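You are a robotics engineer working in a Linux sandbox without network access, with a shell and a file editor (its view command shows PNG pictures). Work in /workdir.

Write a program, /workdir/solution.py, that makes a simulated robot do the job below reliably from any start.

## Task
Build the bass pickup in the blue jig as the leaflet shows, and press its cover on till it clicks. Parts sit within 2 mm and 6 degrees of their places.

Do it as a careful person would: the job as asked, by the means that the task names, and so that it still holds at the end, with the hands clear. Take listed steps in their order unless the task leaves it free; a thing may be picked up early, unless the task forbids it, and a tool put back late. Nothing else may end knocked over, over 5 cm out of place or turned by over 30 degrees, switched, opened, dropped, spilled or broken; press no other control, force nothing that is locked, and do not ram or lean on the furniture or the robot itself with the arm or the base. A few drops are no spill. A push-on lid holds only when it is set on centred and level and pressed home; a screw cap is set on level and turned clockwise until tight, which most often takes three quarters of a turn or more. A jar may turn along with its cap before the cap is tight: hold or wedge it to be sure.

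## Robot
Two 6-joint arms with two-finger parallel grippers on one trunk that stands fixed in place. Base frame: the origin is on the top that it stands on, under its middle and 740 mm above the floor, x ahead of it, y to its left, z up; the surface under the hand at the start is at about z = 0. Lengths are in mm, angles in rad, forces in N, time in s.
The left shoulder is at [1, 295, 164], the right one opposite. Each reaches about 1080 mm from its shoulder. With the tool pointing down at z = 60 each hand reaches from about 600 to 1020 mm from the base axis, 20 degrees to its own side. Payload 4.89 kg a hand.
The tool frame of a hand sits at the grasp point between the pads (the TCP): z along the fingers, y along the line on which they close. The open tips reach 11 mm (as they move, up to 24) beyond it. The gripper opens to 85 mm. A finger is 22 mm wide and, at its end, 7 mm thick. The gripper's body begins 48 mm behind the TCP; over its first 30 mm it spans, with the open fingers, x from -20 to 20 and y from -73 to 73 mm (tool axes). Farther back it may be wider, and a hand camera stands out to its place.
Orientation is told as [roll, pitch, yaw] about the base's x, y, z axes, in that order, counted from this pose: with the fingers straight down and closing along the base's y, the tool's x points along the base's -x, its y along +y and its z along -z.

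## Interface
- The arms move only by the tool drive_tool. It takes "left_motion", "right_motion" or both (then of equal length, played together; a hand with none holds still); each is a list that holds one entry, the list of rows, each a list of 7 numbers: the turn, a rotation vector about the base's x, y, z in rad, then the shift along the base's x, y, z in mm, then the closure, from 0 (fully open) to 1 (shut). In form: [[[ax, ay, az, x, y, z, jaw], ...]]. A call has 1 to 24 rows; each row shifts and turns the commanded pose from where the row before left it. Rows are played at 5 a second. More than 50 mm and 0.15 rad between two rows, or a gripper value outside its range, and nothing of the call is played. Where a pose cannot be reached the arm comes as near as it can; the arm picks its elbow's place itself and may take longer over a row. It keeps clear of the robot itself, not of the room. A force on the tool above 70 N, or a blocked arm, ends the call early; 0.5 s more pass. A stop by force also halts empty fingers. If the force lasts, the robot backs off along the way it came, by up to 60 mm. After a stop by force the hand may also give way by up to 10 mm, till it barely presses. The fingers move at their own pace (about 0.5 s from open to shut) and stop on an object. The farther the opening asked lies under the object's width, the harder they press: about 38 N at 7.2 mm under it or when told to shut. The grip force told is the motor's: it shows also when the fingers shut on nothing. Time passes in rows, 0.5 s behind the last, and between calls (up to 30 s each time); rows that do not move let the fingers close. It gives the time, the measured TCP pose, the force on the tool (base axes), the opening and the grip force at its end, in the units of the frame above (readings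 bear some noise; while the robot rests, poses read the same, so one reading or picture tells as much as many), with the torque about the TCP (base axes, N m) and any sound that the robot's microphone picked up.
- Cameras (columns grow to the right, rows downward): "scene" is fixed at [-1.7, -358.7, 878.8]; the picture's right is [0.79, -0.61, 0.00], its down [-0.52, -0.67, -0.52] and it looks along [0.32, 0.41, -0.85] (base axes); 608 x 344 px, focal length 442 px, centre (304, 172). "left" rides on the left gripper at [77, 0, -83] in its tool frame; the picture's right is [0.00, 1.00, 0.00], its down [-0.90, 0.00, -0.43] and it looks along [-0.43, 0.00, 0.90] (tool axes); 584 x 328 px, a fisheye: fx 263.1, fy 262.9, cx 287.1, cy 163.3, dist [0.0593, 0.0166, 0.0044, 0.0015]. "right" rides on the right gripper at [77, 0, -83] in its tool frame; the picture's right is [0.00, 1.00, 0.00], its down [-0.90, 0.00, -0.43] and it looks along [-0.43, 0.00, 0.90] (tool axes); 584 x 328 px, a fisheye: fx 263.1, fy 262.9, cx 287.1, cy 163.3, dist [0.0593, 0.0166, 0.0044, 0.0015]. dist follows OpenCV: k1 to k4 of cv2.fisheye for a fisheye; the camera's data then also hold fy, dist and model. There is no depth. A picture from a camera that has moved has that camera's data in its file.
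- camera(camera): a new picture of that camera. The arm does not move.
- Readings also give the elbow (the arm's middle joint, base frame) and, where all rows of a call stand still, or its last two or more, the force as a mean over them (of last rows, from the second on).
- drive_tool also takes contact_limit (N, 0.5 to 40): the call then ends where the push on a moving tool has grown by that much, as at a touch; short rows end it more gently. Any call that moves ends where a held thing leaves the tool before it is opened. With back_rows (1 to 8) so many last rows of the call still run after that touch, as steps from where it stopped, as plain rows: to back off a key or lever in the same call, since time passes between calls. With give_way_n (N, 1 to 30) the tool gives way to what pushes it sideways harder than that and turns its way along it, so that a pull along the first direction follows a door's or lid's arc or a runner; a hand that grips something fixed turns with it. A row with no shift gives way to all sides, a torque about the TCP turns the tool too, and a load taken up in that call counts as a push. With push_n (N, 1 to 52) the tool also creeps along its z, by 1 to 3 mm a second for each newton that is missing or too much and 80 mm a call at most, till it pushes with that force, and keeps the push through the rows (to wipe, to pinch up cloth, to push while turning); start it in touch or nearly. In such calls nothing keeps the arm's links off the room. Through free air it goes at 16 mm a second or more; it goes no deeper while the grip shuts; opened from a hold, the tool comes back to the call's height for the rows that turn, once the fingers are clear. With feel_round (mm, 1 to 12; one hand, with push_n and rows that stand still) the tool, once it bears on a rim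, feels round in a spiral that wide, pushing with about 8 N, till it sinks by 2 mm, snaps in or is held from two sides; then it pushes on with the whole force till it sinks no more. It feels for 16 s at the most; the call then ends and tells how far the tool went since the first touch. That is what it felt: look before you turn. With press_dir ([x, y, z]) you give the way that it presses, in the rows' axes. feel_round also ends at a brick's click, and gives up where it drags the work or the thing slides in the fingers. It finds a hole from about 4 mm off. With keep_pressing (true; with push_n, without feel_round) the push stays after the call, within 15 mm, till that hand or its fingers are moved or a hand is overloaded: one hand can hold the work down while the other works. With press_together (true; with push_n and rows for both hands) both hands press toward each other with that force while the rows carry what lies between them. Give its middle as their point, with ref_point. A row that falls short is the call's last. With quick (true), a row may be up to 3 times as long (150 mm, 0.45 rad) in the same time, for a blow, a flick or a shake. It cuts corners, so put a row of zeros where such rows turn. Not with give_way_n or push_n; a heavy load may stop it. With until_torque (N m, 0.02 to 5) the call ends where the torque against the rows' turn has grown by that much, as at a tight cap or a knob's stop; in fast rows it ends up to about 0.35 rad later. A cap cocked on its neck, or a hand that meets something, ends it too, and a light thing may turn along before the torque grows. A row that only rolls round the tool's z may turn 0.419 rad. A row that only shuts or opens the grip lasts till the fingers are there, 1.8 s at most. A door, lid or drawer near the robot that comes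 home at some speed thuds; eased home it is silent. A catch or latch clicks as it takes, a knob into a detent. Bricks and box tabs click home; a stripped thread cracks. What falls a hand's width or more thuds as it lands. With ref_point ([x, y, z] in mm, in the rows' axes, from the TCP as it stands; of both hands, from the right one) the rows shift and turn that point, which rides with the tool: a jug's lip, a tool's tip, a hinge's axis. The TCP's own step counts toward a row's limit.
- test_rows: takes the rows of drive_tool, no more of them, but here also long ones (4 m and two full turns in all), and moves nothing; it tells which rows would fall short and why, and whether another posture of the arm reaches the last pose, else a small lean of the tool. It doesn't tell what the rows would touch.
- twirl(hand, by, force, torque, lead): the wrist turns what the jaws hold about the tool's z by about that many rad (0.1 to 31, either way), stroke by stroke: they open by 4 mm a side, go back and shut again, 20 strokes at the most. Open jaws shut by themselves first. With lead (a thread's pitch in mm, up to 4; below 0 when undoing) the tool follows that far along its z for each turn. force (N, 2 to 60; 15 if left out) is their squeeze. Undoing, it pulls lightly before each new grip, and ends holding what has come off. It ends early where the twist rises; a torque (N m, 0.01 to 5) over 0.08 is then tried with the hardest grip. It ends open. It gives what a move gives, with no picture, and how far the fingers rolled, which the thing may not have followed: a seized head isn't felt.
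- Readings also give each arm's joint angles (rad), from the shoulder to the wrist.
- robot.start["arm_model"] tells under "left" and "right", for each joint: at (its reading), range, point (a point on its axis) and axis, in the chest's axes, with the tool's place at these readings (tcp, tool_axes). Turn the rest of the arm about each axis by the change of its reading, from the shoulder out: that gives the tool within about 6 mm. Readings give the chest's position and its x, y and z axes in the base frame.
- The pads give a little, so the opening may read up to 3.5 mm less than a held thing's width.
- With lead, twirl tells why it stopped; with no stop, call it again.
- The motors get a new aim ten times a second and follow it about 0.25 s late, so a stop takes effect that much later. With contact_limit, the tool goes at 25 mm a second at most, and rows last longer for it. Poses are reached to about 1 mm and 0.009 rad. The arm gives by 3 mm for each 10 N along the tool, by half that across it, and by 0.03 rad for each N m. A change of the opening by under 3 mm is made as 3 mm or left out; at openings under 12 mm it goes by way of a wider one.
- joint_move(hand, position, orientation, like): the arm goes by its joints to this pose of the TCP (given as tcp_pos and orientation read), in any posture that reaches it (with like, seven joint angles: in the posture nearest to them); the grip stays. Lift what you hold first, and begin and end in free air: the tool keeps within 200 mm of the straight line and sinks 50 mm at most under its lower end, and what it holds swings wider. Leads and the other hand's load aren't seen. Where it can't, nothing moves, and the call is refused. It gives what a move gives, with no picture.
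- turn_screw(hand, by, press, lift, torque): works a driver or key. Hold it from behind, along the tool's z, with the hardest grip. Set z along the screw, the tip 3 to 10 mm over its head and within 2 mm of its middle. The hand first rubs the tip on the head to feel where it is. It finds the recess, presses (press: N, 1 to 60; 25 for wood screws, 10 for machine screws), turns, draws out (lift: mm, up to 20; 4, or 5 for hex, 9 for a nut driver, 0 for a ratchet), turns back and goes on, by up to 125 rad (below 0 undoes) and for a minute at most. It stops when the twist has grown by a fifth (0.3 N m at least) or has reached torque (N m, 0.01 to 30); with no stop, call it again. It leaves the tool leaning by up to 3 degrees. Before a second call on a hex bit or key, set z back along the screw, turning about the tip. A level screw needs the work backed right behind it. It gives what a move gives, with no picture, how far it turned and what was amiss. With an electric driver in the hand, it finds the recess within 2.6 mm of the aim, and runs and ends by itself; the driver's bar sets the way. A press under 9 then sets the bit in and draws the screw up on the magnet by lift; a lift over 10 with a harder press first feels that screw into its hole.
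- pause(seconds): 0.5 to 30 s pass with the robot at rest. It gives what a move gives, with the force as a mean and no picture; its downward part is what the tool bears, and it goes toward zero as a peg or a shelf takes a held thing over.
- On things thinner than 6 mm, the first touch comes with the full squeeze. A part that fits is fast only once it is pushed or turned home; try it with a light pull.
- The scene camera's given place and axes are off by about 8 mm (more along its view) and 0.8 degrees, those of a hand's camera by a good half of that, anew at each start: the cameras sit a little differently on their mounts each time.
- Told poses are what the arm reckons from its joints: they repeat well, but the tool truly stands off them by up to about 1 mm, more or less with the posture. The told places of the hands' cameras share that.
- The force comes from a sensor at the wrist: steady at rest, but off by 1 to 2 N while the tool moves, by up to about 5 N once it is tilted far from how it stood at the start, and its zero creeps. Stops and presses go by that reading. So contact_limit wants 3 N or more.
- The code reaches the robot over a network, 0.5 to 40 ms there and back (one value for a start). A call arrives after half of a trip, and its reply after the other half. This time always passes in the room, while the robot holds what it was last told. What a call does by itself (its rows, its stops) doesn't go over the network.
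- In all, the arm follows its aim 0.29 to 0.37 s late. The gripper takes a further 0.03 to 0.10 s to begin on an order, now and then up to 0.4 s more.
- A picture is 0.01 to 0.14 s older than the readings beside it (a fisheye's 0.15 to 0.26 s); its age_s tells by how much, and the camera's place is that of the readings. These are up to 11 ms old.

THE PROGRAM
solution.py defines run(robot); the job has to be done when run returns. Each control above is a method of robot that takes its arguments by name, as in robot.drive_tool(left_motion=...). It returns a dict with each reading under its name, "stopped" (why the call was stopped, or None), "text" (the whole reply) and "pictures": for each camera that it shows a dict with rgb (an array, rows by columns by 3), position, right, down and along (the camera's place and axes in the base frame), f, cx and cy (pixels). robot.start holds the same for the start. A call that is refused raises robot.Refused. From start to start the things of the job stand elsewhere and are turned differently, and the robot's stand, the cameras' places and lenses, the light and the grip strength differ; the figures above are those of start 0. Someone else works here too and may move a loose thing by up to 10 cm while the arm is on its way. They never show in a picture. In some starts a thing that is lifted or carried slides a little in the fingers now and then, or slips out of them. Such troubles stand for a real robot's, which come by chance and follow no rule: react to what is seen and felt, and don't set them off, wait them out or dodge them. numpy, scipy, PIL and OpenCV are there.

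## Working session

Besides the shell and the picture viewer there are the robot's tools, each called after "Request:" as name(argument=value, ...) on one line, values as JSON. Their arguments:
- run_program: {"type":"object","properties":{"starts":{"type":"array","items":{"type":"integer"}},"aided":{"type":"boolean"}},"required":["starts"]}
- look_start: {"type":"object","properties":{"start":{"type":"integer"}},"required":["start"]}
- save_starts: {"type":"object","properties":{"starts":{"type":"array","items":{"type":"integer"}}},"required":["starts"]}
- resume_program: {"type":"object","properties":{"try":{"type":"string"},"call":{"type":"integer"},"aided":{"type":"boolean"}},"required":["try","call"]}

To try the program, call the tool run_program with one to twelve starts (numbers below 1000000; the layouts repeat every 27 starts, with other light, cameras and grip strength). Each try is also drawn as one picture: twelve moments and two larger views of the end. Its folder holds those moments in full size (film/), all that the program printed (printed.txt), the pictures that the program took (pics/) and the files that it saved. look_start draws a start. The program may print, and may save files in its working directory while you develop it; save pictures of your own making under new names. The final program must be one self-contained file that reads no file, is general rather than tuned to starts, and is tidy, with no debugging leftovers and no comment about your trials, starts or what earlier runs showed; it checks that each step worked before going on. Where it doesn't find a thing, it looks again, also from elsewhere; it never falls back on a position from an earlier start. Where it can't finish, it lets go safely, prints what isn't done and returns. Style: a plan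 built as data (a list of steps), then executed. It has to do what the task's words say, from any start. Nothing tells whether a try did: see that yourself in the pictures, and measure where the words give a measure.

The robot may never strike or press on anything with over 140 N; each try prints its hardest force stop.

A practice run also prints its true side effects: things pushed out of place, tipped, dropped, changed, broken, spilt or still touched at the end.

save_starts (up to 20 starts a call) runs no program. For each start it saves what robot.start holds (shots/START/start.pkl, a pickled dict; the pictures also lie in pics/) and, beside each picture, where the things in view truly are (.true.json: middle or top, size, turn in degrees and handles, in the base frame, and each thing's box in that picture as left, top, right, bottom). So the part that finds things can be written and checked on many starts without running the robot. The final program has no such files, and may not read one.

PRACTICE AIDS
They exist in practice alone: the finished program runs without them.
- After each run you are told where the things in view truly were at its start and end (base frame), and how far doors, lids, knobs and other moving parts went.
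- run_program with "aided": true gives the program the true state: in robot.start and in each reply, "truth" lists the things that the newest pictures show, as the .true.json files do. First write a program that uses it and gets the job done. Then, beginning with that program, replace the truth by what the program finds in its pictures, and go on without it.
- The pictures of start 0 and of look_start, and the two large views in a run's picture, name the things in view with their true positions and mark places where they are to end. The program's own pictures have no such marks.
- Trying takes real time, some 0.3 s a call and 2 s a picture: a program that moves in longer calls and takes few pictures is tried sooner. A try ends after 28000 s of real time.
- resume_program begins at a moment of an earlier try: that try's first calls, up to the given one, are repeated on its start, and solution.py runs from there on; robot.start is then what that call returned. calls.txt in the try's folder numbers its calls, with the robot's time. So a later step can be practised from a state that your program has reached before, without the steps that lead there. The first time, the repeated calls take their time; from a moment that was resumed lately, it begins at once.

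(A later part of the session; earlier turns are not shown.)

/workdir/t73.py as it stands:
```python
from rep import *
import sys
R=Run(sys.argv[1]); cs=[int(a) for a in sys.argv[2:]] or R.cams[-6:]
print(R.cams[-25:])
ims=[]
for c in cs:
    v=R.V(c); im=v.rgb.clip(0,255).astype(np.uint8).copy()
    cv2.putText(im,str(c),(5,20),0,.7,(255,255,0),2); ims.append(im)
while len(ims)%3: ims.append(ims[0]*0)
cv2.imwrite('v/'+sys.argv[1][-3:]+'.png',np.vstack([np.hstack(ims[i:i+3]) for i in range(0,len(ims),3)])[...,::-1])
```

View /workdir/v/216.png

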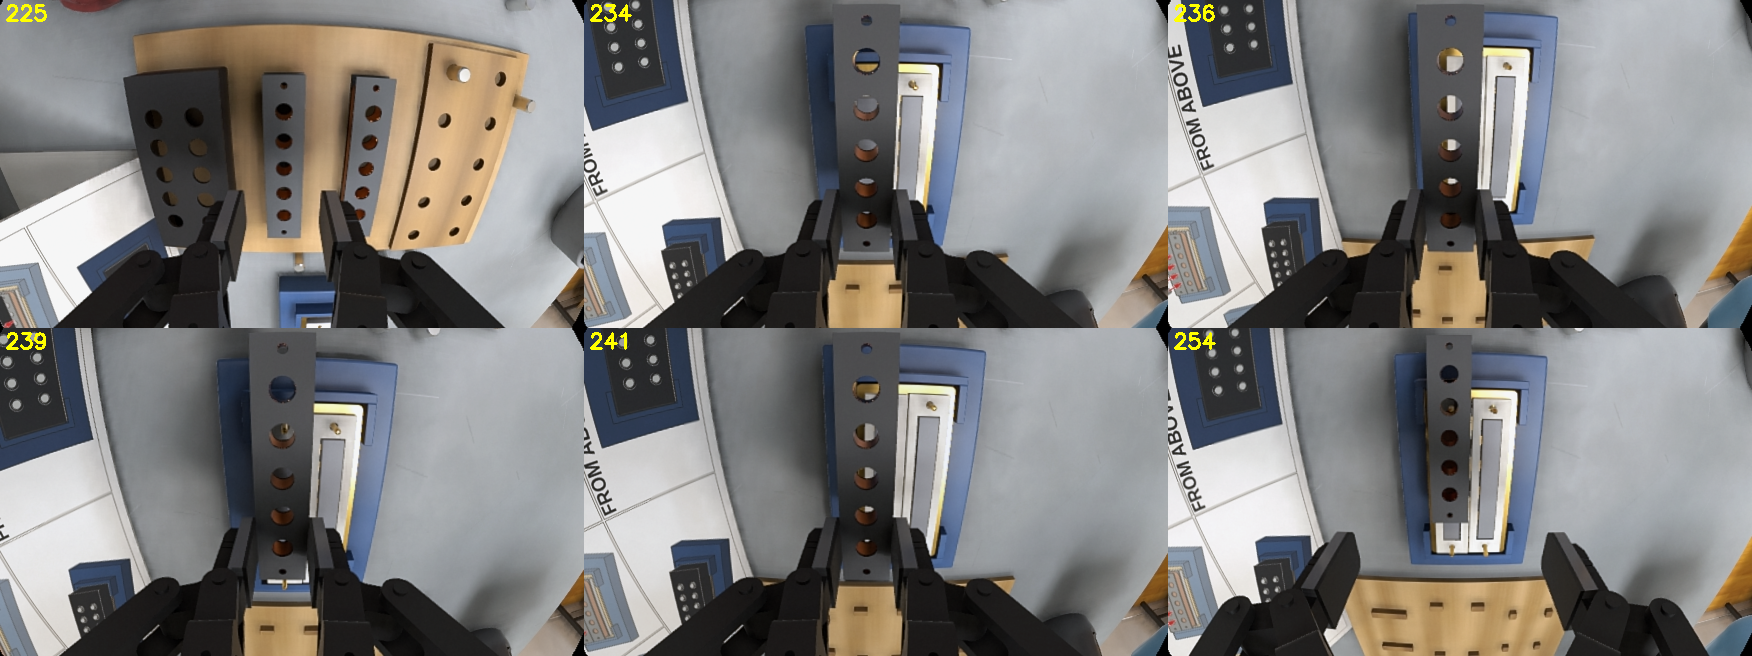

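```bash
cd /workdir && cat src/4_finding.py && cat rep.py && cat src/8_plan.py
```

```text
# ---------------------------------------------------------------- finding things in pictures

# How far a thing may be from a guess, along and about its own axes.
LYING_LEVEL = (2.5, 2.5, 0.3, 0.003, 0.003, 0.04)
LYING_ASKEW = (3, 3, 3, 0.12, 0.08, 0.05)
LYING_TUMBLED = (3, 3, 3, 0.2, 0.12, 0.05)


def views_of(thing, views, others=(), most=4):
    """The pictures that show a thing best."""
    def worth(view):
        return len(visible_edges(thing, view, others)[0]) / norm(view.eye - thing.position) ** 2
    ranked = sorted(((worth(view), k) for k, view in enumerate(views)), reverse=True)
    return [views[k] for value, k in ranked[:most] if value > 0.15 * ranked[0][0]]


def colour_of(thing, view, others):
    points = apply(thing.frame, thing.shape.face)
    points = points[view.shows(points, [other for other in others if other is not thing])]
    return np.median(view.sample(view.project(points)[None])[0], 0) if len(points) > 3 else None


def has_its_colour(thing, views, others=()):
    """Whether a thing's top has the right colour in any picture; glare may spoil it in some."""
    for colour in (colour_of(thing, view, others) for view in views):
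        if colour is not None:
            red, green, blue = np.log(colour + 10)
            grey = abs(red - blue) < 0.2
            if {PLATE: green - blue > 0.5 and red - green < 0.48 * (green - blue),
                    SPACER: grey and colour[1] > 120, COVER: colour[1] < 100}.get(thing.shape.kind, grey):
                return True
    return False


def has_room(thing, others):
    """Whether a thing neither hangs in the air nor sticks in the bench or in anything large."""
    others = [other for other in others if other.shape is not POLE]
    points = apply(thing.frame, skin(thing.shape.boxes, 6))
    spine = np.linspace((0.1, 0.5, 0.5), (0.9, 0.5, 0.5), 9)
    core = apply(thing.frame, np.vstack([low + (high - low) * spine for low, high in thing.shape.boxes]))
    low, gap = points[:, 2].min(), gaps(points, others).min()
    return min(low, gap) > -3 and min(low - BLOCK_TOP, gap) < 4 and (gaps(core, others) < 0).mean() < 0.25


def lift_to_ground(thing, trays):
    """Raise a thing that seems to be sunk a little into the bench or a tray."""
    points = apply(thing.frame, skin(thing.shape.boxes, 6))
    feet = points[points[:, 2] < points[:, 2].min() + 1]
    sunk = ground([trays], feet) - feet[:, 2]
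    thing.frame = frame(z=sunk[sunk < 3].max(initial=0)) @ thing.frame


def pin_down(thing, views, others):
    """Fit a thing to pictures as lying level, or askew where they clearly show it so."""
    home_in(thing, views, LYING_LEVEL, others, tries=250)
    fit([thing], views, LYING_LEVEL, others)
    level = agreement([thing], views, others)
    if level < 0.85:
        askew = Thing(thing.shape, thing.frame)
        home_in(askew, views, LYING_ASKEW, others, rounds=5)
        fit([askew], views, LYING_ASKEW, others)
        if agreement([askew], views, others) > level + 0.12:
            thing.frame = askew.frame


def find_parts(shape, views, others, count, feet):
    """Up to so many more things of a shape that lie more or less level in the pictures, at one of
    several heights; the first of these is the likeliest."""
    guesses = [(merit, Thing(shape, place), view) for view in views
               for merit, place in match_outline(shape, view, Chart(view.middle()[:2], (190, 190), 1.5), feet[0])]
    found, tried = [], []
    for _, thing, view in sorted(guesses, key=lambda guess: -guess[0]):
        known = [*others, *found]
        if len(found) == count or len(tried) > count + 8:
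            break
        taken = tried + [other.position for other in known if other.shape.kind is shape or feet[0] < JIG.high[2] / 2]
        if any(norm(thing.position[:2] - place[:2]) < 8 for place in taken) or not has_its_colour(thing, [view], known):
            continue
        tried.append(thing.position)
        near = views_of(thing, views, known)
        way = (view.eye - thing.position) / (view.eye[2] - thing.position[2] - shape.face[0, 2])
        frames = np.array([frame(*way * (foot - feet[0])) @ thing.frame for foot in feet])
        thing.frame = frames[support(thing, frames, near, known, 2.0).argmax()]
        pin_down(thing, near, known)
        if (tilt_of(thing.frame) < 0.45 and has_room(thing, known)
                and agreement([thing], near, known) > 0.6 and has_its_colour(thing, near, known)):
            found.append(thing)
    return found


def find_tumbled(shape, views, grounds, things, foot):
    """The likeliest places, with their merits, of a flat part that leans or stands on its side at
    about a height. Only those edges count that nothing known accounts for."""
    views = [view.without(grounds, things) for view in views]
    guesses = [(merit, place, view.eye) for view in views
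               for merit, place in match_outline(shape, view, Chart(view.middle()[:2], (190, 190), 1.5), foot)]
    middle = frame(z=shape.face[0, 2] / 2)
    steps = nudge(np.random.default_rng(0).normal(size=(500, 6)) * [4, 3, 0, 0, 0, 0.04])
    found, tried = [], []
    for _, place, eye in sorted(guesses, key=lambda guess: -guess[0]):
        if len(tried) == 5 or any(norm(place[:3, 3] - other) < 8 for other in tried):
            continue
        tried.append(place[:3, 3])
        places = place @ middle @ steps
        places[:, :3, 3] += np.linspace(-12, 24, len(steps))[:, None] * (eye - place[:3, 3]) / (eye[2] - foot)
        near, starts = views_of(Thing(shape, place), views), []
        for roll, pitch in itertools.product(np.arange(-3, 5) * np.pi / 8, (0, -0.25, 0.25)):
            frames = places @ frame(roll=roll, pitch=pitch) @ inv(middle)
            merits = support(Thing(TUMBLED[shape], frames[len(frames) // 2]), frames, near, [], 2.0, most=60)
            starts.append((merits.max(), Thing(TUMBLED[shape], frames[merits.argmax()])))
        for _, thing in sorted(starts, key=lambda start: -start[0])[:4]:
            home_in(thing, near, LYING_TUMBLED, things, rounds=6)
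            fit([thing], near, LYING_TUMBLED, things)
            if has_room(thing, things):
                found.append((agreement([thing], near, things), thing))
    return [(merit, thing) for merit, thing in found if merit > 0.5]


def in_rack_hole(trays, points, radius):
    return (norm(apply(inv(trays.frame), points)[:, None, :2] - RACK_HOLES, axis=2) < radius).any(1)


def ground(grounds, points):
    """The height of what lies under points: the bench or one of the grounds. The first of these is
    the trays, whose rack has holes."""
    height = np.zeros(len(points))
    for thing in grounds:
        local, boxes = apply(inv(thing.frame), points)[:, None, :2], thing.shape.boxes
        over = ((local > boxes[:, 0, :2]) & (local < boxes[:, 1, :2])).all(2)
        height = np.maximum(height, (over * (boxes[:, 1, 2] + thing.position[2])).max(1))
    return np.where(in_rack_hole(grounds[0], points, POLE_RADIUS + 1) & (height < RACK_TOP + 1), TRAY_TOP, height)


def resting(grounds, things, places, attitudes):
    """The frames of pole pieces at level places and in attitudes (tilt and its bearing), let down
    to the ground. Those that would stick in something or topple over are left out."""
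    turns = Rotation.from_euler("yz", attitudes).as_matrix()
    frames = np.tile(np.eye(4), (len(places), len(turns), 1, 1))
    frames[..., :3, :3], frames[..., :2, 3] = turns, places[:, None]
    frames = frames.reshape(-1, 4, 4)
    half, radius = POLE_LONG / 2, POLE_RADIUS
    upright, flat = frames[:, 2, 2] > 0.9999, frames[:, 2, 2] < 0.01
    foot = np.c_[radius * ~upright, np.zeros(len(frames)), -half * ~flat]
    foot = frames[:, :3, 3] + np.einsum("nij,nj->ni", frames[:, :3, :3], foot)
    frames[:, 2, 3] = ground(grounds, foot) - foot[:, 2]
    outline = np.vstack([ring(0, 0, z, radius, 6, (-0.52, 5.76))[:, :3] for z in (-half, 0, half)]
                        + [[(radius, 0, z) for z in np.linspace(-half, half, 9)], [(0, 0, -half)]])
    points = apply(frames, outline)
    gap = gaps(points.reshape(-1, 3), [grounds[0], *things], 3.0).reshape(points.shape[:2])
    gap = np.minimum(gap, points[..., 2])
    across = ((points - frames[:, None, :3, 3])[..., :2] * (foot - frames[:, :3, 3])[:, None, :2]).sum(2) <= 0
    propped = upright | flat | ((gap < 1) & across & (points[..., 2] > points[..., 2].min(1)[:, None] + 3)).any(1)
    racked = in_rack_hole(grounds[0], apply(frames, [(0, 0, -half)])[:, 0], 2.5) & (frames[:, 2, 2] > 0.9)
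    return frames[((gap.min(1) > -1) & propped) | racked]


def pole_merit(frames, views, things, blur):
    """How well pole pieces at many frames would lie on the pictures' edges, from -1 to 1. Their top
    rim, lower rim and flanks count, and for those that lie, the streaks of the mirrored room."""
    half = POLE_LONG / 2
    streaks = [line((x, y, -half), (x, y, half), 6, 3) for x, y, *_ in ring(0, 0, 0, POLE_RADIUS, 8, (-1.2, 1.2))]
    edges = np.vstack([POLE.edges] + streaks)
    rims, flanks = edges[:, 5] == 0, (edges[:, 5] != 0) & (edges[:, 0] == 0)
    kinds = np.array([rims & (edges[:, 2] > 0), rims & (edges[:, 2] < 0), flanks, ~rims & ~flanks])
    upright, lying = np.array([(0.55, 0.13, 0.32, 0), (0.28, 0.22, 0.28, 0.22)]) @ (kinds / kinds.sum(1, keepdims=True))
    shares = lying + (upright - lying) * frames[:, 2, 2:3] ** 2
    total, weights = np.zeros(len(frames)), np.zeros(len(frames))
    for view in views:
        away = norm(frames[:, :3, 3] - view.eye, axis=1)
        weight = (150 / away) ** 2 * (away < 340) * view.sees(frames[:, :3, 3], things)
        for batch in np.array_split(np.flatnonzero(weight), np.count_nonzero(weight) // 3000 + 1):
            if len(batch):
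                _, pixels, normals = trace(view, facing(POLE, frames[batch], view.eye), edges)
                total[batch] += weight[batch] * (edge_support(view, pixels, normals, blur) * shares[batch]).sum(1)
        weights += weight
    return total / (weights + 0.25)


def busy_places(views, grounds, things, chart):
    """For each place of a chart, how much the pictures show edges that run more than one way."""
    points = chart.points(0)
    points[..., 2] = np.maximum(ground(grounds, points.reshape(-1, 3)).reshape(points.shape[:2]) + 4, 11)
    total, weights = np.zeros(points.shape[:2]), 0.15
    for view in views:
        edges = view.edge_map(0)
        busy = cv2.GaussianBlur(norm(edges, axis=2), (0, 0), 5) - norm(view.edge_map(5), axis=2)
        away = norm(points - view.eye, axis=2)
        weight = (150 / away) ** 2 * (away < 340) * view.sees(points.reshape(-1, 3), things).reshape(away.shape)
        total, weights = total + weight * np.sqrt(view.sample(view.project(points), busy).clip(0)), weights + weight
    return total / weights


def attitude_of(place):
    return tilt_of(place), np.arctan2(place[1, 2], place[0, 2])


def pin_down_pole(place, views, grounds, things):
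    """The best frame for a pole piece near a guess, and its merit."""
    for size in (1, 0.35):
        tilt, bearing = attitude_of(place)
        steps = size * np.linspace(-1, 1, 5)
        tilts = [tilt] if tilt < 0.05 or tilt > 1.55 else np.clip(tilt + 0.16 * steps, 0.2, 1.35)
        attitudes = list(itertools.product(tilts, [0] if tilt < 0.05 else bearing + 0.2 * steps))
        places = Chart(place[:2, 3], (1.5 * size, 1.5 * size), 0.5 * size).points(0)[..., :2].reshape(-1, 2)
        frames = np.vstack([[place], resting(grounds, things, places, attitudes)])
        merits = pole_merit(frames, views, things, 0.8)
        place = frames[merits.argmax()]
    return merits.max(), place


def looks_like_steel(place, views, things):
    """Whether the pictures show some grey where a pole piece would be, as they do not on wood."""
    points = np.vstack([ring(0, 0, z, POLE_RADIUS, 7, (-1, 1))[:, :3] for z in np.linspace(-8, 8, 7)] + [POLE.face])
    shares = []
    for view in views:
        if view.sees(place[None, :3, 3], things)[0]:
            pixels = view.project(apply(facing(POLE, place, view.eye), points))
            red, _, blue = np.log(view.sample(pixels[None])[0] + 10).T
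            shares.append((abs(red - blue) < 0.25).mean())
    return sum(shares) > 0.06 * len(shares)


def find_poles(views, grounds, things, chart, count):
    """Up to so many pole pieces within a chart, however they stand, lean or lie, with their merits."""
    views = [view.without(grounds, things) for view in views]
    busy = ndimage.grey_closing(busy_places(views, grounds, things, chart), int(18 / chart.cell))
    places = chart.points(0)[busy >= max(0.35, np.sort(busy.ravel())[-min(1500, busy.size)])][:, :2]
    attitudes = [(tilt, turn * np.pi * k / number) for k in range(18) for tilt, turn, number in (
        (0, 0, 1), (0.33, 2, 8), (0.6, 2, 12), (0.87, 2, 16), (1.14, 2, 16), (np.pi / 2, 1, 12)) if k < number]
    if not len(places):
        return []
    lots = np.array_split(places, len(places) // 100 + 1)
    frames = np.vstack([resting(grounds, things, lot, attitudes) for lot in lots])
    merits = pole_merit(frames, views, things, 1.2)
    found = []
    while len(frames) and merits.max() > 0.11 and len(found) < count + 6:
        near = norm(frames[:, :3, 3] - frames[merits.argmax(), :3, 3], axis=1) < 9.5
        kinds = np.digitize(frames[:, 2, 2], [0.01, 0.9999])
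        fits = [pin_down_pole(frames[np.where(near & (kinds == kind), merits, -1).argmax()], views, grounds, things)
                for kind in set(kinds[near])]
        merit, place = max(fits, key=lambda item: item[0] - 0.04 * (0.01 < item[1][2, 2] < 0.9999))
        if looks_like_steel(place, views, things):
            found.append((merit, Thing(POLE, place)))
        rest = ~near & (norm(frames[:, :3, 3] - place[:3, 3], axis=1) > 9.5)
        frames, merits = frames[rest], merits[rest]
    return sorted(found, key=lambda item: -item[0])


def find_cloth(views, bench):
    """The room that the red cloth may take: round where the pictures show it, all that none shows empty."""
    cell = 12.0
    chart, heights = Chart(bench.position[:2], (360, 660), cell), np.arange(cell / 2, 170, cell)
    points = np.stack([chart.points(z) for z in heights], 2)
    red, clear = np.zeros(points.shape[:3]), np.zeros(points.shape[:3], bool)
    for view in views:
        labels, _ = ndimage.label(view.cloth)
        patches, mask = view.cloth & (np.bincount(labels.ravel()) > 150)[labels], np.zeros(labels.shape, np.float32)
        if patches.any():
            cv2.fillConvexPoly(mask, cv2.convexHull(np.argwhere(patches)[:, ::-1].astype(np.int32)), 1)
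        seen = view.shows(points.reshape(-1, 3)).reshape(red.shape)
        hit = view.sample(view.project(points).reshape(len(chart.xs), -1, 2), mask).reshape(red.shape) > 0.5
        red, clear = red + (seen & hit), clear | (seen & ~hit)
    labels, count = ndimage.label(np.logical_and.accumulate((red >= 2) & ~clear, 2))
    if not count:
        return []
    core = labels == np.bincount(labels.ravel())[1:].argmax() + 1
    footprint = ndimage.binary_dilation(core[..., 0], iterations=10, mask=~clear[..., 0])
    body = np.logical_and.accumulate(~clear & footprint[..., None], 2)
    boxes = [box(chart.xs[i] + np.array([-cell, cell]) / 2, chart.ys[np.flatnonzero(body[i, :, k])[[0, -1]]],
                 (0, heights[k] + cell))
             for i in range(len(chart.xs)) for k in range(0, len(heights), 2) if body[i, :, k].any()]
    return [Thing(Shape("cloth", boxes), np.eye(4))]


def lettering(jig, side, views, others):
    """How much white lettering one long side of the jig shows; None if no picture shows that side."""
    points = apply(jig.frame, skin([box(50, (50.3 * side,) * 2, (6, 14))], 0.7))
    def frontal(view):
        toward = view.eye - points.mean(0)
        return side * toward @ jig.frame[:3, 1] / norm(toward) ** 2 * view.shows(points[::9], others).mean() ** 3
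    view = max(views, key=frontal)
    if frontal(view) < 1 / 900:
        return None
    red = view.sample(view.project(points[view.shows(points, others)])[None])[0, :, 0]
    return np.log((np.percentile(red, 90) + 10) / (np.percentile(red, 20) + 10))
"""replay helpers"""
from offrun import *
import os,warnings
warnings.filterwarnings('ignore')
SHAPES={s.name:s for s in (JIG,PLATE,SPACER,MAGNET,COIL,COVER,POLE,TRAYS,FURNITURE,LEAFLET,BENCH_TOP,TRUNK,ARM_FOOT)}
class Run:
    def __init__(s,d):
        s.d=d if '/' in d else 'runs/'+d
        s.cams=[int(l.split()[0]) for l in open(s.d+'/calls.txt') if 'camera' in l]
        s.fs=[x for x in sorted(glob.glob(s.d+'/pics/*.png'),key=lambda f:int(f.split('/')[-1].split('_')[0])) if '/000_' not in x]
        s.rig=Rig(Fake(pickle.load(open('shots/0/start.pkl','rb'))))
        for n,a in s.rig.arms.items():
            if os.path.exists(f'{s.d}/pics/000_{n}.png'): a.tint=tint_of(load_pic(f'{s.d}/pics/000_{n}.png'))
        s.L=pickle.load(open(s.d+'/vlog.pkl','rb')) if os.path.exists(s.d+'/vlog.pkl') else []
        for e in s.L: s.rig.arms[e['arm']].mount=e['mount']
    def state(s,k):
        class U(pickle.Unpickler):
            def persistent_load(u,p): return None if p=='robot' else SHAPES[p[1:]] if p[0]=='S' else globals()[p[1:]]
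        job=U(open(f'{s.d}/state{k:02d}.pkl','rb')).load()
        for v in job.views: v.rgb=cv2.imdecode(v.rgb,1).astype(np.float32)
        if not hasattr(job.rig,'cloth'):
            job.rig.cloth=[t for t in job.rig.loose if t.shape.name=='cloth']; job.rig.loose=[t for t in job.rig.loose if t.shape.name!='cloth']; job.faint=[]; job.rig.set_bench(job.rig.bench.frame)
        for n,a in job.rig.arms.items():
            if a.calibrated: s.rig.arms[n].mount=a.mount
        return job
    def V(s,c,opening=85):
        f=s.fs[s.cams.index(c)]; return View(load_pic(f),s.rig.arms[f[:-4].split('_')[-1]],opening)
    def E(s,c):
        e=[e for e in s.L if e['call']==c][-1]; v,T=view_of(s.d,e,s.rig); return e,v,T
# ---------------------------------------------------------------- the plan

# A part's seat lies at an offset from its host; `entry` tells how far over it the two first meet.
Step = namedtuple("Step", "name shape host offset entry")
ROWS = {"far": ROW_Y, "near": -ROW_Y}
COIL_FOOT = PLATE_THICK + SPACER_THICK

PLAN = [
    Step("baseplate", PLATE, "jig", (0, 0, PLATE_SEAT), 6.0),
    *[Step(f"{row} spacer", SPACER, "baseplate", (0, y, PLATE_THICK), PIN_TOP - PLATE_THICK)
      for row, y in ROWS.items()],
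    *[Step(f"{row} magnet", MAGNET, f"{row} spacer", (0, 0, 0), SPACER_THICK) for row in ROWS],
    *[Step(f"{row} coil", COIL, "baseplate", (0, y, COIL_FOOT), PIN_TOP - COIL_FOOT) for row, y in ROWS.items()],
    *[Step(f"{row} pole piece {k + 1}", POLE, f"{row} coil", (x, 0, POLE_LONG / 2), COIL_THICK + 1)
      for row in ROWS for k, x in enumerate(POLE_XS)],
    Step("cover", COVER, "baseplate", (0, 0, PLATE_THICK), 6.8),
]


def run(robot):
    job = Job(robot)
    try:
        job.prepare()
        for step in PLAN:
            job.build(step)
    except Exception as reason:     # whatever ends the job early, the hand must still let go and clear off
        print(f"Stopped: {reason}")
    job.withdraw()
    undone = [step.name for step in PLAN if step.name not in job.built]
    print("Not done: " + ", ".join(undone) if undone else "The pickup is built and its cover is on.")
```

```bash
cd /workdir && export OMP_NUM_THREADS=1 OPENBLAS_NUM_THREADS=1 && python t73.py 033_start216 225 257 266 269 277 290; cat src/6_scout.py
```

```text
[649, 667, 676, 679, 697, 706, 709, 727, 736, 739, 757, 766, 769, 787, 796, 799, 817, 826, 829, 847, 856, 859, 877, 886, 889]
# ---------------------------------------------------------------- looking round

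# Where to look, in the bench's frame: x, y, the camera's distance, the hand's yaw and pitch.
TOUR = [(-70, 205, 200, 0, 0.25), (60, 215, 230, 0, 0), (40, 220, 230, -1.57, 0.1),
        (40, -120, 210, -1.57, 0.25), (-110, -130, 200, -1.57, 0.25), (-150, -190, 200, 0, 0.25),
        (-210, -320, 220, 0, 0.5), (-130, -310, 200, 0, 0.25), (-120, -270, 210, 1.57, 0.25),
        (40, -250, 230, 1.57, 0.25), (125, -275, 220, 1.57, 0.25), (10, -280, 230, 0, 0.1), (70, -190, 220, 0, 0)]
SWEEP = [(-190, 40, 0), (-80, 60, 1.57), (50, 60, 0), (50, 180, 1.57), (-70, 190, 0), (-190, 170, 1.57),
         (-190, 310, 0), (-70, 310, 1.57), (60, 310, 0), (160, 280, -1.57),
         (60, 430, 1.57), (-70, 430, 0), (-190, 430, 1.57)]
ROUND_A_POINT = [(66, [(-30, 0, 0), (20, 35, 1.57), (20, -35, -1.57)]),
                 (170, [(90, 0, 0), (0, -90, -1.57), (-90, 0, 0), (0, 90, 1.57)])]
ROUND_THE_JIG = [(190, 0, 0), (190, -0.9, 0.5), (170, -1.9, 0.1), (190, -2.6, 0.4), (190, 0.9, 0.5), (170, 1.9, 0.1)]
CLOSE_LOOKS = [(0, -0.1), (1.57, -0.1), (0.8, 0.3), (-1.57, -0.1), (3.14, -0.1), (-0.8, 0.3), (2.4, 0.3)]
STOCK = {COVER: 1, PLATE: 1, SPACER: 2, COIL: 2, MAGNET: 2, POLE: 10}
LEFT_TRAY = (PLATE, SPACER, MAGNET)
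FAINT_POLE, CLEAR_POLE = 0.17, 0.27     # merits from which on a sighting may be a pole piece, and is one

# How far a thing may be from where it was, along and about its own axes.
ON_THE_BENCH = (2.0, 2.0, 0.5, 0.002, 0.002, 0.02)
IN_ITS_PLAY = np.array([0.6, 0.6, 1e-4, 1e-6, 1e-6, 0.007])


class Scout:
    """Takes the pictures and keeps track of where the jig and the parts are."""

    def __init__(self, robot):
        self.rig = Rig(robot)
        self.arm = self.rig.arms["right"]
        self.built = {}
        self.mishaps = []       # places at which a part could not be taken
        self.faint = []         # what may be pole pieces, with their merits

    def look(self):
        return self.rig.look(self.arm)

    def look_at(self, point, distance, yaw=None, pitch=0.25):
        """A list of one picture of a point, or of none if the hand cannot get there."""
        yaw = self.arm.aim[5] if yaw is None else yaw
        return [self.look()] if self.rig.face(self.arm, point, distance, yaw, pitch) else []

    def screens(self, *but):
        """What may hide something from a camera."""
        return [thing for thing in (*self.rig.loose, *self.rig.body, self.rig.leaflet) if thing not in but]

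    def stock(self, shape):
        """The things of a shape that are known to lie about."""
        return [thing for thing in self.rig.loose if thing.shape.kind is shape and thing not in self.built.values()]

    def missing(self, shape):
        return STOCK[shape] - sum(thing.shape.kind is shape for thing in self.rig.loose)

    def mishaps_at(self, thing):
        return sum(norm(thing.position - place) < 7 for place in self.mishaps)

    def add(self, thing):
        lift_to_ground(thing, self.rig.bench)
        self.rig.loose.append(thing)

    def find_bench(self):
        """Find roughly where the trays are, and bring both arms into the open."""
        rig, pictures = self.rig, self.rig.robot.start["pictures"]
        views = [View(pictures["scene"])] + [View(pictures[name], arm) for name, arm in rig.arms.items()]
        place = find_trays(views)
        for name in ("left", "right"):
            rig.come_forward(rig.arms[name], place)
            rig.park(rig.arms[name])
        if place is None:
            views = [View(rig.robot.camera(camera="scene")["pictures"]["scene"])]
            place = find_trays(views + [rig.look(arm) for arm in rig.arms.values()])
        if place is None:
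            raise Trouble("the trays are nowhere to be seen")
        rig.set_bench(place)

    def find_jig(self):
        """The jig's frame, give or take half a turn, and the pictures in which it was found."""
        bench, views = self.rig.bench.frame, []
        chart = Chart(spot(bench, (-60, 0, 0))[:2], (260, 300), 3)
        screens = [self.rig.leaflet, *self.rig.body]
        for x, y in ((-20, 0), (-70, 120), (-70, -120), (-150, 0), (40, 120), (40, -120)):
            for view in self.look_at(spot(bench, (x, y, 0)), 300, 0.0):
                view.fingers += [copy.copy(self.arm.held)] if self.arm.held else []
                views.append(view)
                place = find_blue_jig(views, chart, screens)
                if place is not None:
                    return place, views
        raise Trouble("the jig is nowhere to be seen")

    def calibrate_camera(self):
        """Calibrate the camera of the arm in use on the jig. Tells the pictures taken for that."""
        arm, jig = self.arm, self.built["jig"]
        views = [view for distance, yaw, pitch in ROUND_THE_JIG
                 for view in self.look_at(spot(jig.frame, (0, 0, 25)), distance, yaw, pitch)]
        target, others = Thing(JIG, levelled(jig.frame)), self.screens(jig)
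        calibrate(arm, [view.blueness() for view in views], [target], others, (24, 20, 16, 12, 8, 6, 5, 5))
        calibrate(arm, views, [target], others, (4, 3, 2.5, 2, 1.5, 1.25))
        if agreement([target], views, others) < 0.7:
            arm.mount = np.eye(4)
            self.follow_jig()
            raise Trouble(f"the {arm.name} camera could not be calibrated")
        shift(list(self.built.values()), target.frame)
        arm.calibrated = True
        return views

    def use(self, arm):
        self.arm = arm
        if not arm.calibrated:
            self.calibrate_camera()

    def tour(self):
        return [view for x, y, distance, yaw, pitch in TOUR
                for view in self.look_at(spot(self.rig.bench.frame, (x, y, TRAY_TOP)), distance, yaw, pitch)]

    def grounds(self, point):
        """What a pole piece at a point may lie on."""
        on_jig = gaps(np.array([point]), [self.built["jig"]], 60.0)[0] < 35
        return [self.rig.bench] + [thing for thing in self.built.values() if on_jig and thing.shape is not POLE]

    def close_looks(self, pole):
        """Close pictures that show the place of a pole piece, each from another side."""
        eyes, others = [], self.screens(pole)
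        for yaw, pitch in CLOSE_LOOKS:
            for view in self.look_at(pole.position, 150, yaw_of(self.rig.bench.frame) + yaw, pitch):
                if view.sees(pole.position[None], others)[0] and all(norm(view.eye - eye) > 25 for eye in eyes):
                    eyes.append(view.eye)
                    yield view

    def inspect(self, pole, views=()):
        """Take two close looks at a pole piece, and two more if they leave a doubt. Tells its merit."""
        others, looks = self.screens(pole), self.close_looks(pole)
        pole.views = views_of(pole, [view for view in views if view.sees(pole.position[None], others)[0]], others, 2)
        for _ in range(2):
            pole.views += itertools.islice(looks, 2)
            chart = Chart(pole.position[:2], (12, 12), 1.5)
            found = find_poles(pole.views, self.grounds(pole.position), others, chart, 1)
            if not found:
                return 0.0
            merit, pole.frame = found[0][0], found[0][1].frame
            if abs(merit - (FAINT_POLE + CLEAR_POLE) / 2) > 0.09:
                break
        return merit

    def is_new(self, pole, others):
        return all(norm(pole.position - other.position) > 9 for other in others)

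    def count_poles(self, views, chart, grounds):
        """Add the pole pieces that the pictures clearly show, and note those that they show faintly."""
        for merit, pole in find_poles(views, grounds, self.screens(), chart, self.missing(POLE)):
            doubts = self.mishaps_at(pole)
            if not self.missing(POLE) or doubts >= 3 or not self.is_new(pole, [other for _, other in self.faint]):
                continue
            if doubts or merit < CLEAR_POLE or tilt_of(pole.frame) > 0.05 or len(views) < len(TOUR) / 2:
                merit = self.inspect(pole, views)
            if merit > CLEAR_POLE and self.is_new(pole, self.stock(POLE)):
                self.rig.loose.append(pole)
            elif merit > FAINT_POLE:
                self.faint.append((merit - 0.03 * doubts, pole))

    def accept_faint(self):
        """Take the best of the faint sightings for those pole pieces that were seen nowhere else."""
        for _, pole in sorted(self.faint, key=lambda item: -item[0]):
            if self.missing(POLE) and self.is_new(pole, self.stock(POLE)):
                self.rig.loose.append(pole)
        self.faint = []

    def take_stock(self, shape, views, chart, on_jig=False):
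        """Add the things of a shape that the pictures show and that are not known yet."""
        if shape is POLE:
            grounds = self.grounds(self.built["jig"].position) if on_jig else [self.rig.bench]
            return self.count_poles(views, chart, grounds)
        low = [TRAY_TOP, 0.0, BLOCK_TOP] if shape in (COIL, COVER) else [BLOCK_TOP, TRAY_TOP, 0.0]
        for feet in ([foot + np.array([0, -4, 4]) for foot in (34, 45, 23)] if on_jig else [low, [3, 0, 6, 20]]):
            if self.missing(shape):
                for thing in find_parts(shape, views, self.screens(), self.missing(shape), feet):
                    self.add(thing)

    def face_the_label(self, views):
        """Turn the jig's frame so that its lettered side is toward -y, as in the leaflet."""
        jig = self.built["jig"]
        for side in (None, *SIDES):
            if side:
                views = views + self.look_at(spot(jig.frame, (0, 50 * side, 10)), 180,
                                             yaw_of(jig.frame) - side * np.pi / 2, -0.3)
            front, back = (lettering(jig, side, views, self.screens(jig)) for side in SIDES)
            if front is not None or back is not None:
                if (0.22 if front is None else front) < (0.22 if back is None else back):
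                    jig.frame = jig.frame @ HALF_TURNS[1]
                return

    def survey(self):
        """Find the bench and the jig, calibrate the camera on them, and find the parts."""
        rig = self.rig
        self.find_bench()
        rig.loose, self.faint = [], []
        jig = self.built["jig"] = Thing(JIG, self.find_jig()[0])
        rig.loose.append(jig)
        of_jig, views = self.calibrate_camera(), self.tour()
        place = find_trays(of_jig + views)
        trays = Thing(TRAYS, rig.bench.frame if place is None else place)
        home_in(trays, views, (4, 4, 0, 0, 0, 0.015), [jig], tries=300)
        calibrate(self.arm, of_jig + views, [jig, trays], [], (3, 2.5, 2, 1.5, 1.25))
        rig.set_bench(trays.frame)
        rig.cloth = find_cloth(views, trays)
        self.face_the_label(of_jig + views)
        for shape in STOCK:
            self.take_stock(shape, views, Chart(spot(trays.frame, (-50, -220, 0))[:2], (240, 190), 2))
        self.accept_faint()

    def seek(self, shape, views, chart, on_jig=False):
        """Take stock when a flat part may have fallen, and so may lean or stand on its side."""
        loose, count = self.rig.loose, len(self.rig.loose)
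        for high in sorted({False, on_jig}):
            if self.missing(shape):
                self.take_stock(shape, views, chart, high)
        if shape is not POLE:
            doubtful = [thing for thing in loose[count:]
                        if agreement([thing], views_of(thing, views), self.screens(thing)) < 0.8][-1:]
            if doubtful or self.missing(shape):
                grounds, others = self.grounds(self.built["jig"].position), self.screens(*doubtful)
                feet = (12.0, 38.0) if on_jig else (12.0,)
                found = [item for foot in feet for item in find_tumbled(shape, views, grounds, others, foot)]
                for _, thing in sorted(found, key=lambda item: -item[0])[:1]:
                    if not doubtful or tilt_of(thing.frame) > 0.06:
                        loose[:] = [other for other in loose if other not in doubtful]
                        self.add(thing)

    def rounds(self, point):
        """Ever more pictures, each lot with a chart of what it covers and whether that may lie on the
        jig: of a point, of the bench round it, of the jig, and of the two halves of the bench."""
        bench, jig = self.rig.bench.frame, self.built["jig"].position
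        for (x0, y0, _), rings in ((point, ROUND_A_POINT), (jig, ROUND_A_POINT[:1])):
            views, on_jig = [], len(self.grounds([x0, y0, 0])) > 1
            for reach, stops in rings:
                for x, y, yaw in stops:
                    views += self.look_at([x0 + x, y0 + y, 30 if on_jig else 8], 190, yaw)
                yield views, Chart((x0, y0), (reach, reach), 2), on_jig
        for side in sorted(SIDES, key=lambda side: -side * (point[1] - bench[1, 3])):
            views = [view for x, y, yaw in SWEEP
                     for view in self.look_at(spot(bench, (x, y * side, 0)), 230, yaw * side)]
            yield views, Chart(spot(bench, (-50, 240 * side, 0))[:2], (290, 300), 2), False

    def search(self, shape, point):
        """Look for the missing things of a shape, ever farther from a point."""
        for views, chart, on_jig in self.rounds(point):
            self.seek(shape, views, chart, on_jig)
            if not self.missing(shape):
                break
        self.accept_faint()

    def relocate(self, thing, point):
        """Forget where a thing was, and search for it from a point."""
        self.rig.loose.remove(thing)
        self.search(thing.shape.kind, point)

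    def review(self, shape):
        """When no thing of a shape can be taken: make sure of the pole pieces in the way, which may
        have been knocked elsewhere, and search for those things that are missing."""
        for pole in self.stock(POLE):
            if gaps(pole.position[None], self.stock(shape))[0] < 25 and self.inspect(pole) < FAINT_POLE:
                self.rig.loose.remove(pole)
        if self.missing(shape):
            self.search(shape, spot(self.rig.bench.frame, (0, 205 if shape in LEFT_TRAY else -205, 0)))

    def confirm(self, thing):
        """Whether a thing still lies where it did, as far as a new picture tells; its frame is fitted to that."""
        others, before, view = self.screens(thing), thing.frame, self.look()
        if thing.shape is POLE:
            grounds = self.grounds(thing.position)
            blind = [each.without(grounds, others) for each in (view, *thing.views)]
            if view.sees(thing.position[None])[0] and pin_down_pole(before, blind[:1], grounds, others)[0] < 0.12:
                return False
            thing.frame = pin_down_pole(before, blind, grounds, others)[1]
            return True
        home_in(thing, [view], (1.2, 1.2, 0.2, 0, 0, 0.02), others, tries=200)
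        fit([thing], [view], (2, 2, 0.3, 0.004, 0.004, 0.03), others, expected=before)
        return agreement([thing], [view], others) > 0.45

    def refit(self, view, play):
        """Fit the jig and what is built in it to a picture: all as one, then the parts within a
        share of their play. Tells whether the jig still stands there."""
        jig, *parts = self.built.values()
        others, before = self.screens(), jig.frame
        fit([jig, *parts], [view], ON_THE_BENCH, others, expected=levelled(before))
        if agreement([jig, *parts], [view], others) < 0.4:
            shift([jig, *parts], before)
            return False
        if parts and play:
            fit(parts, [view], play * IN_ITS_PLAY, others)
        return True

    def follow_jig(self):
        """Find the jig again after it has been moved."""
        built, (place, views) = list(self.built.values()), self.find_jig()
        shift(built, place @ HALF_TURNS[int(place[:3, 0] @ built[0].frame[:3, 0] < 0)])
        fit(built, views, ON_THE_BENCH, self.screens(self.arm.held), (4, 3, 2, 1.5))
```

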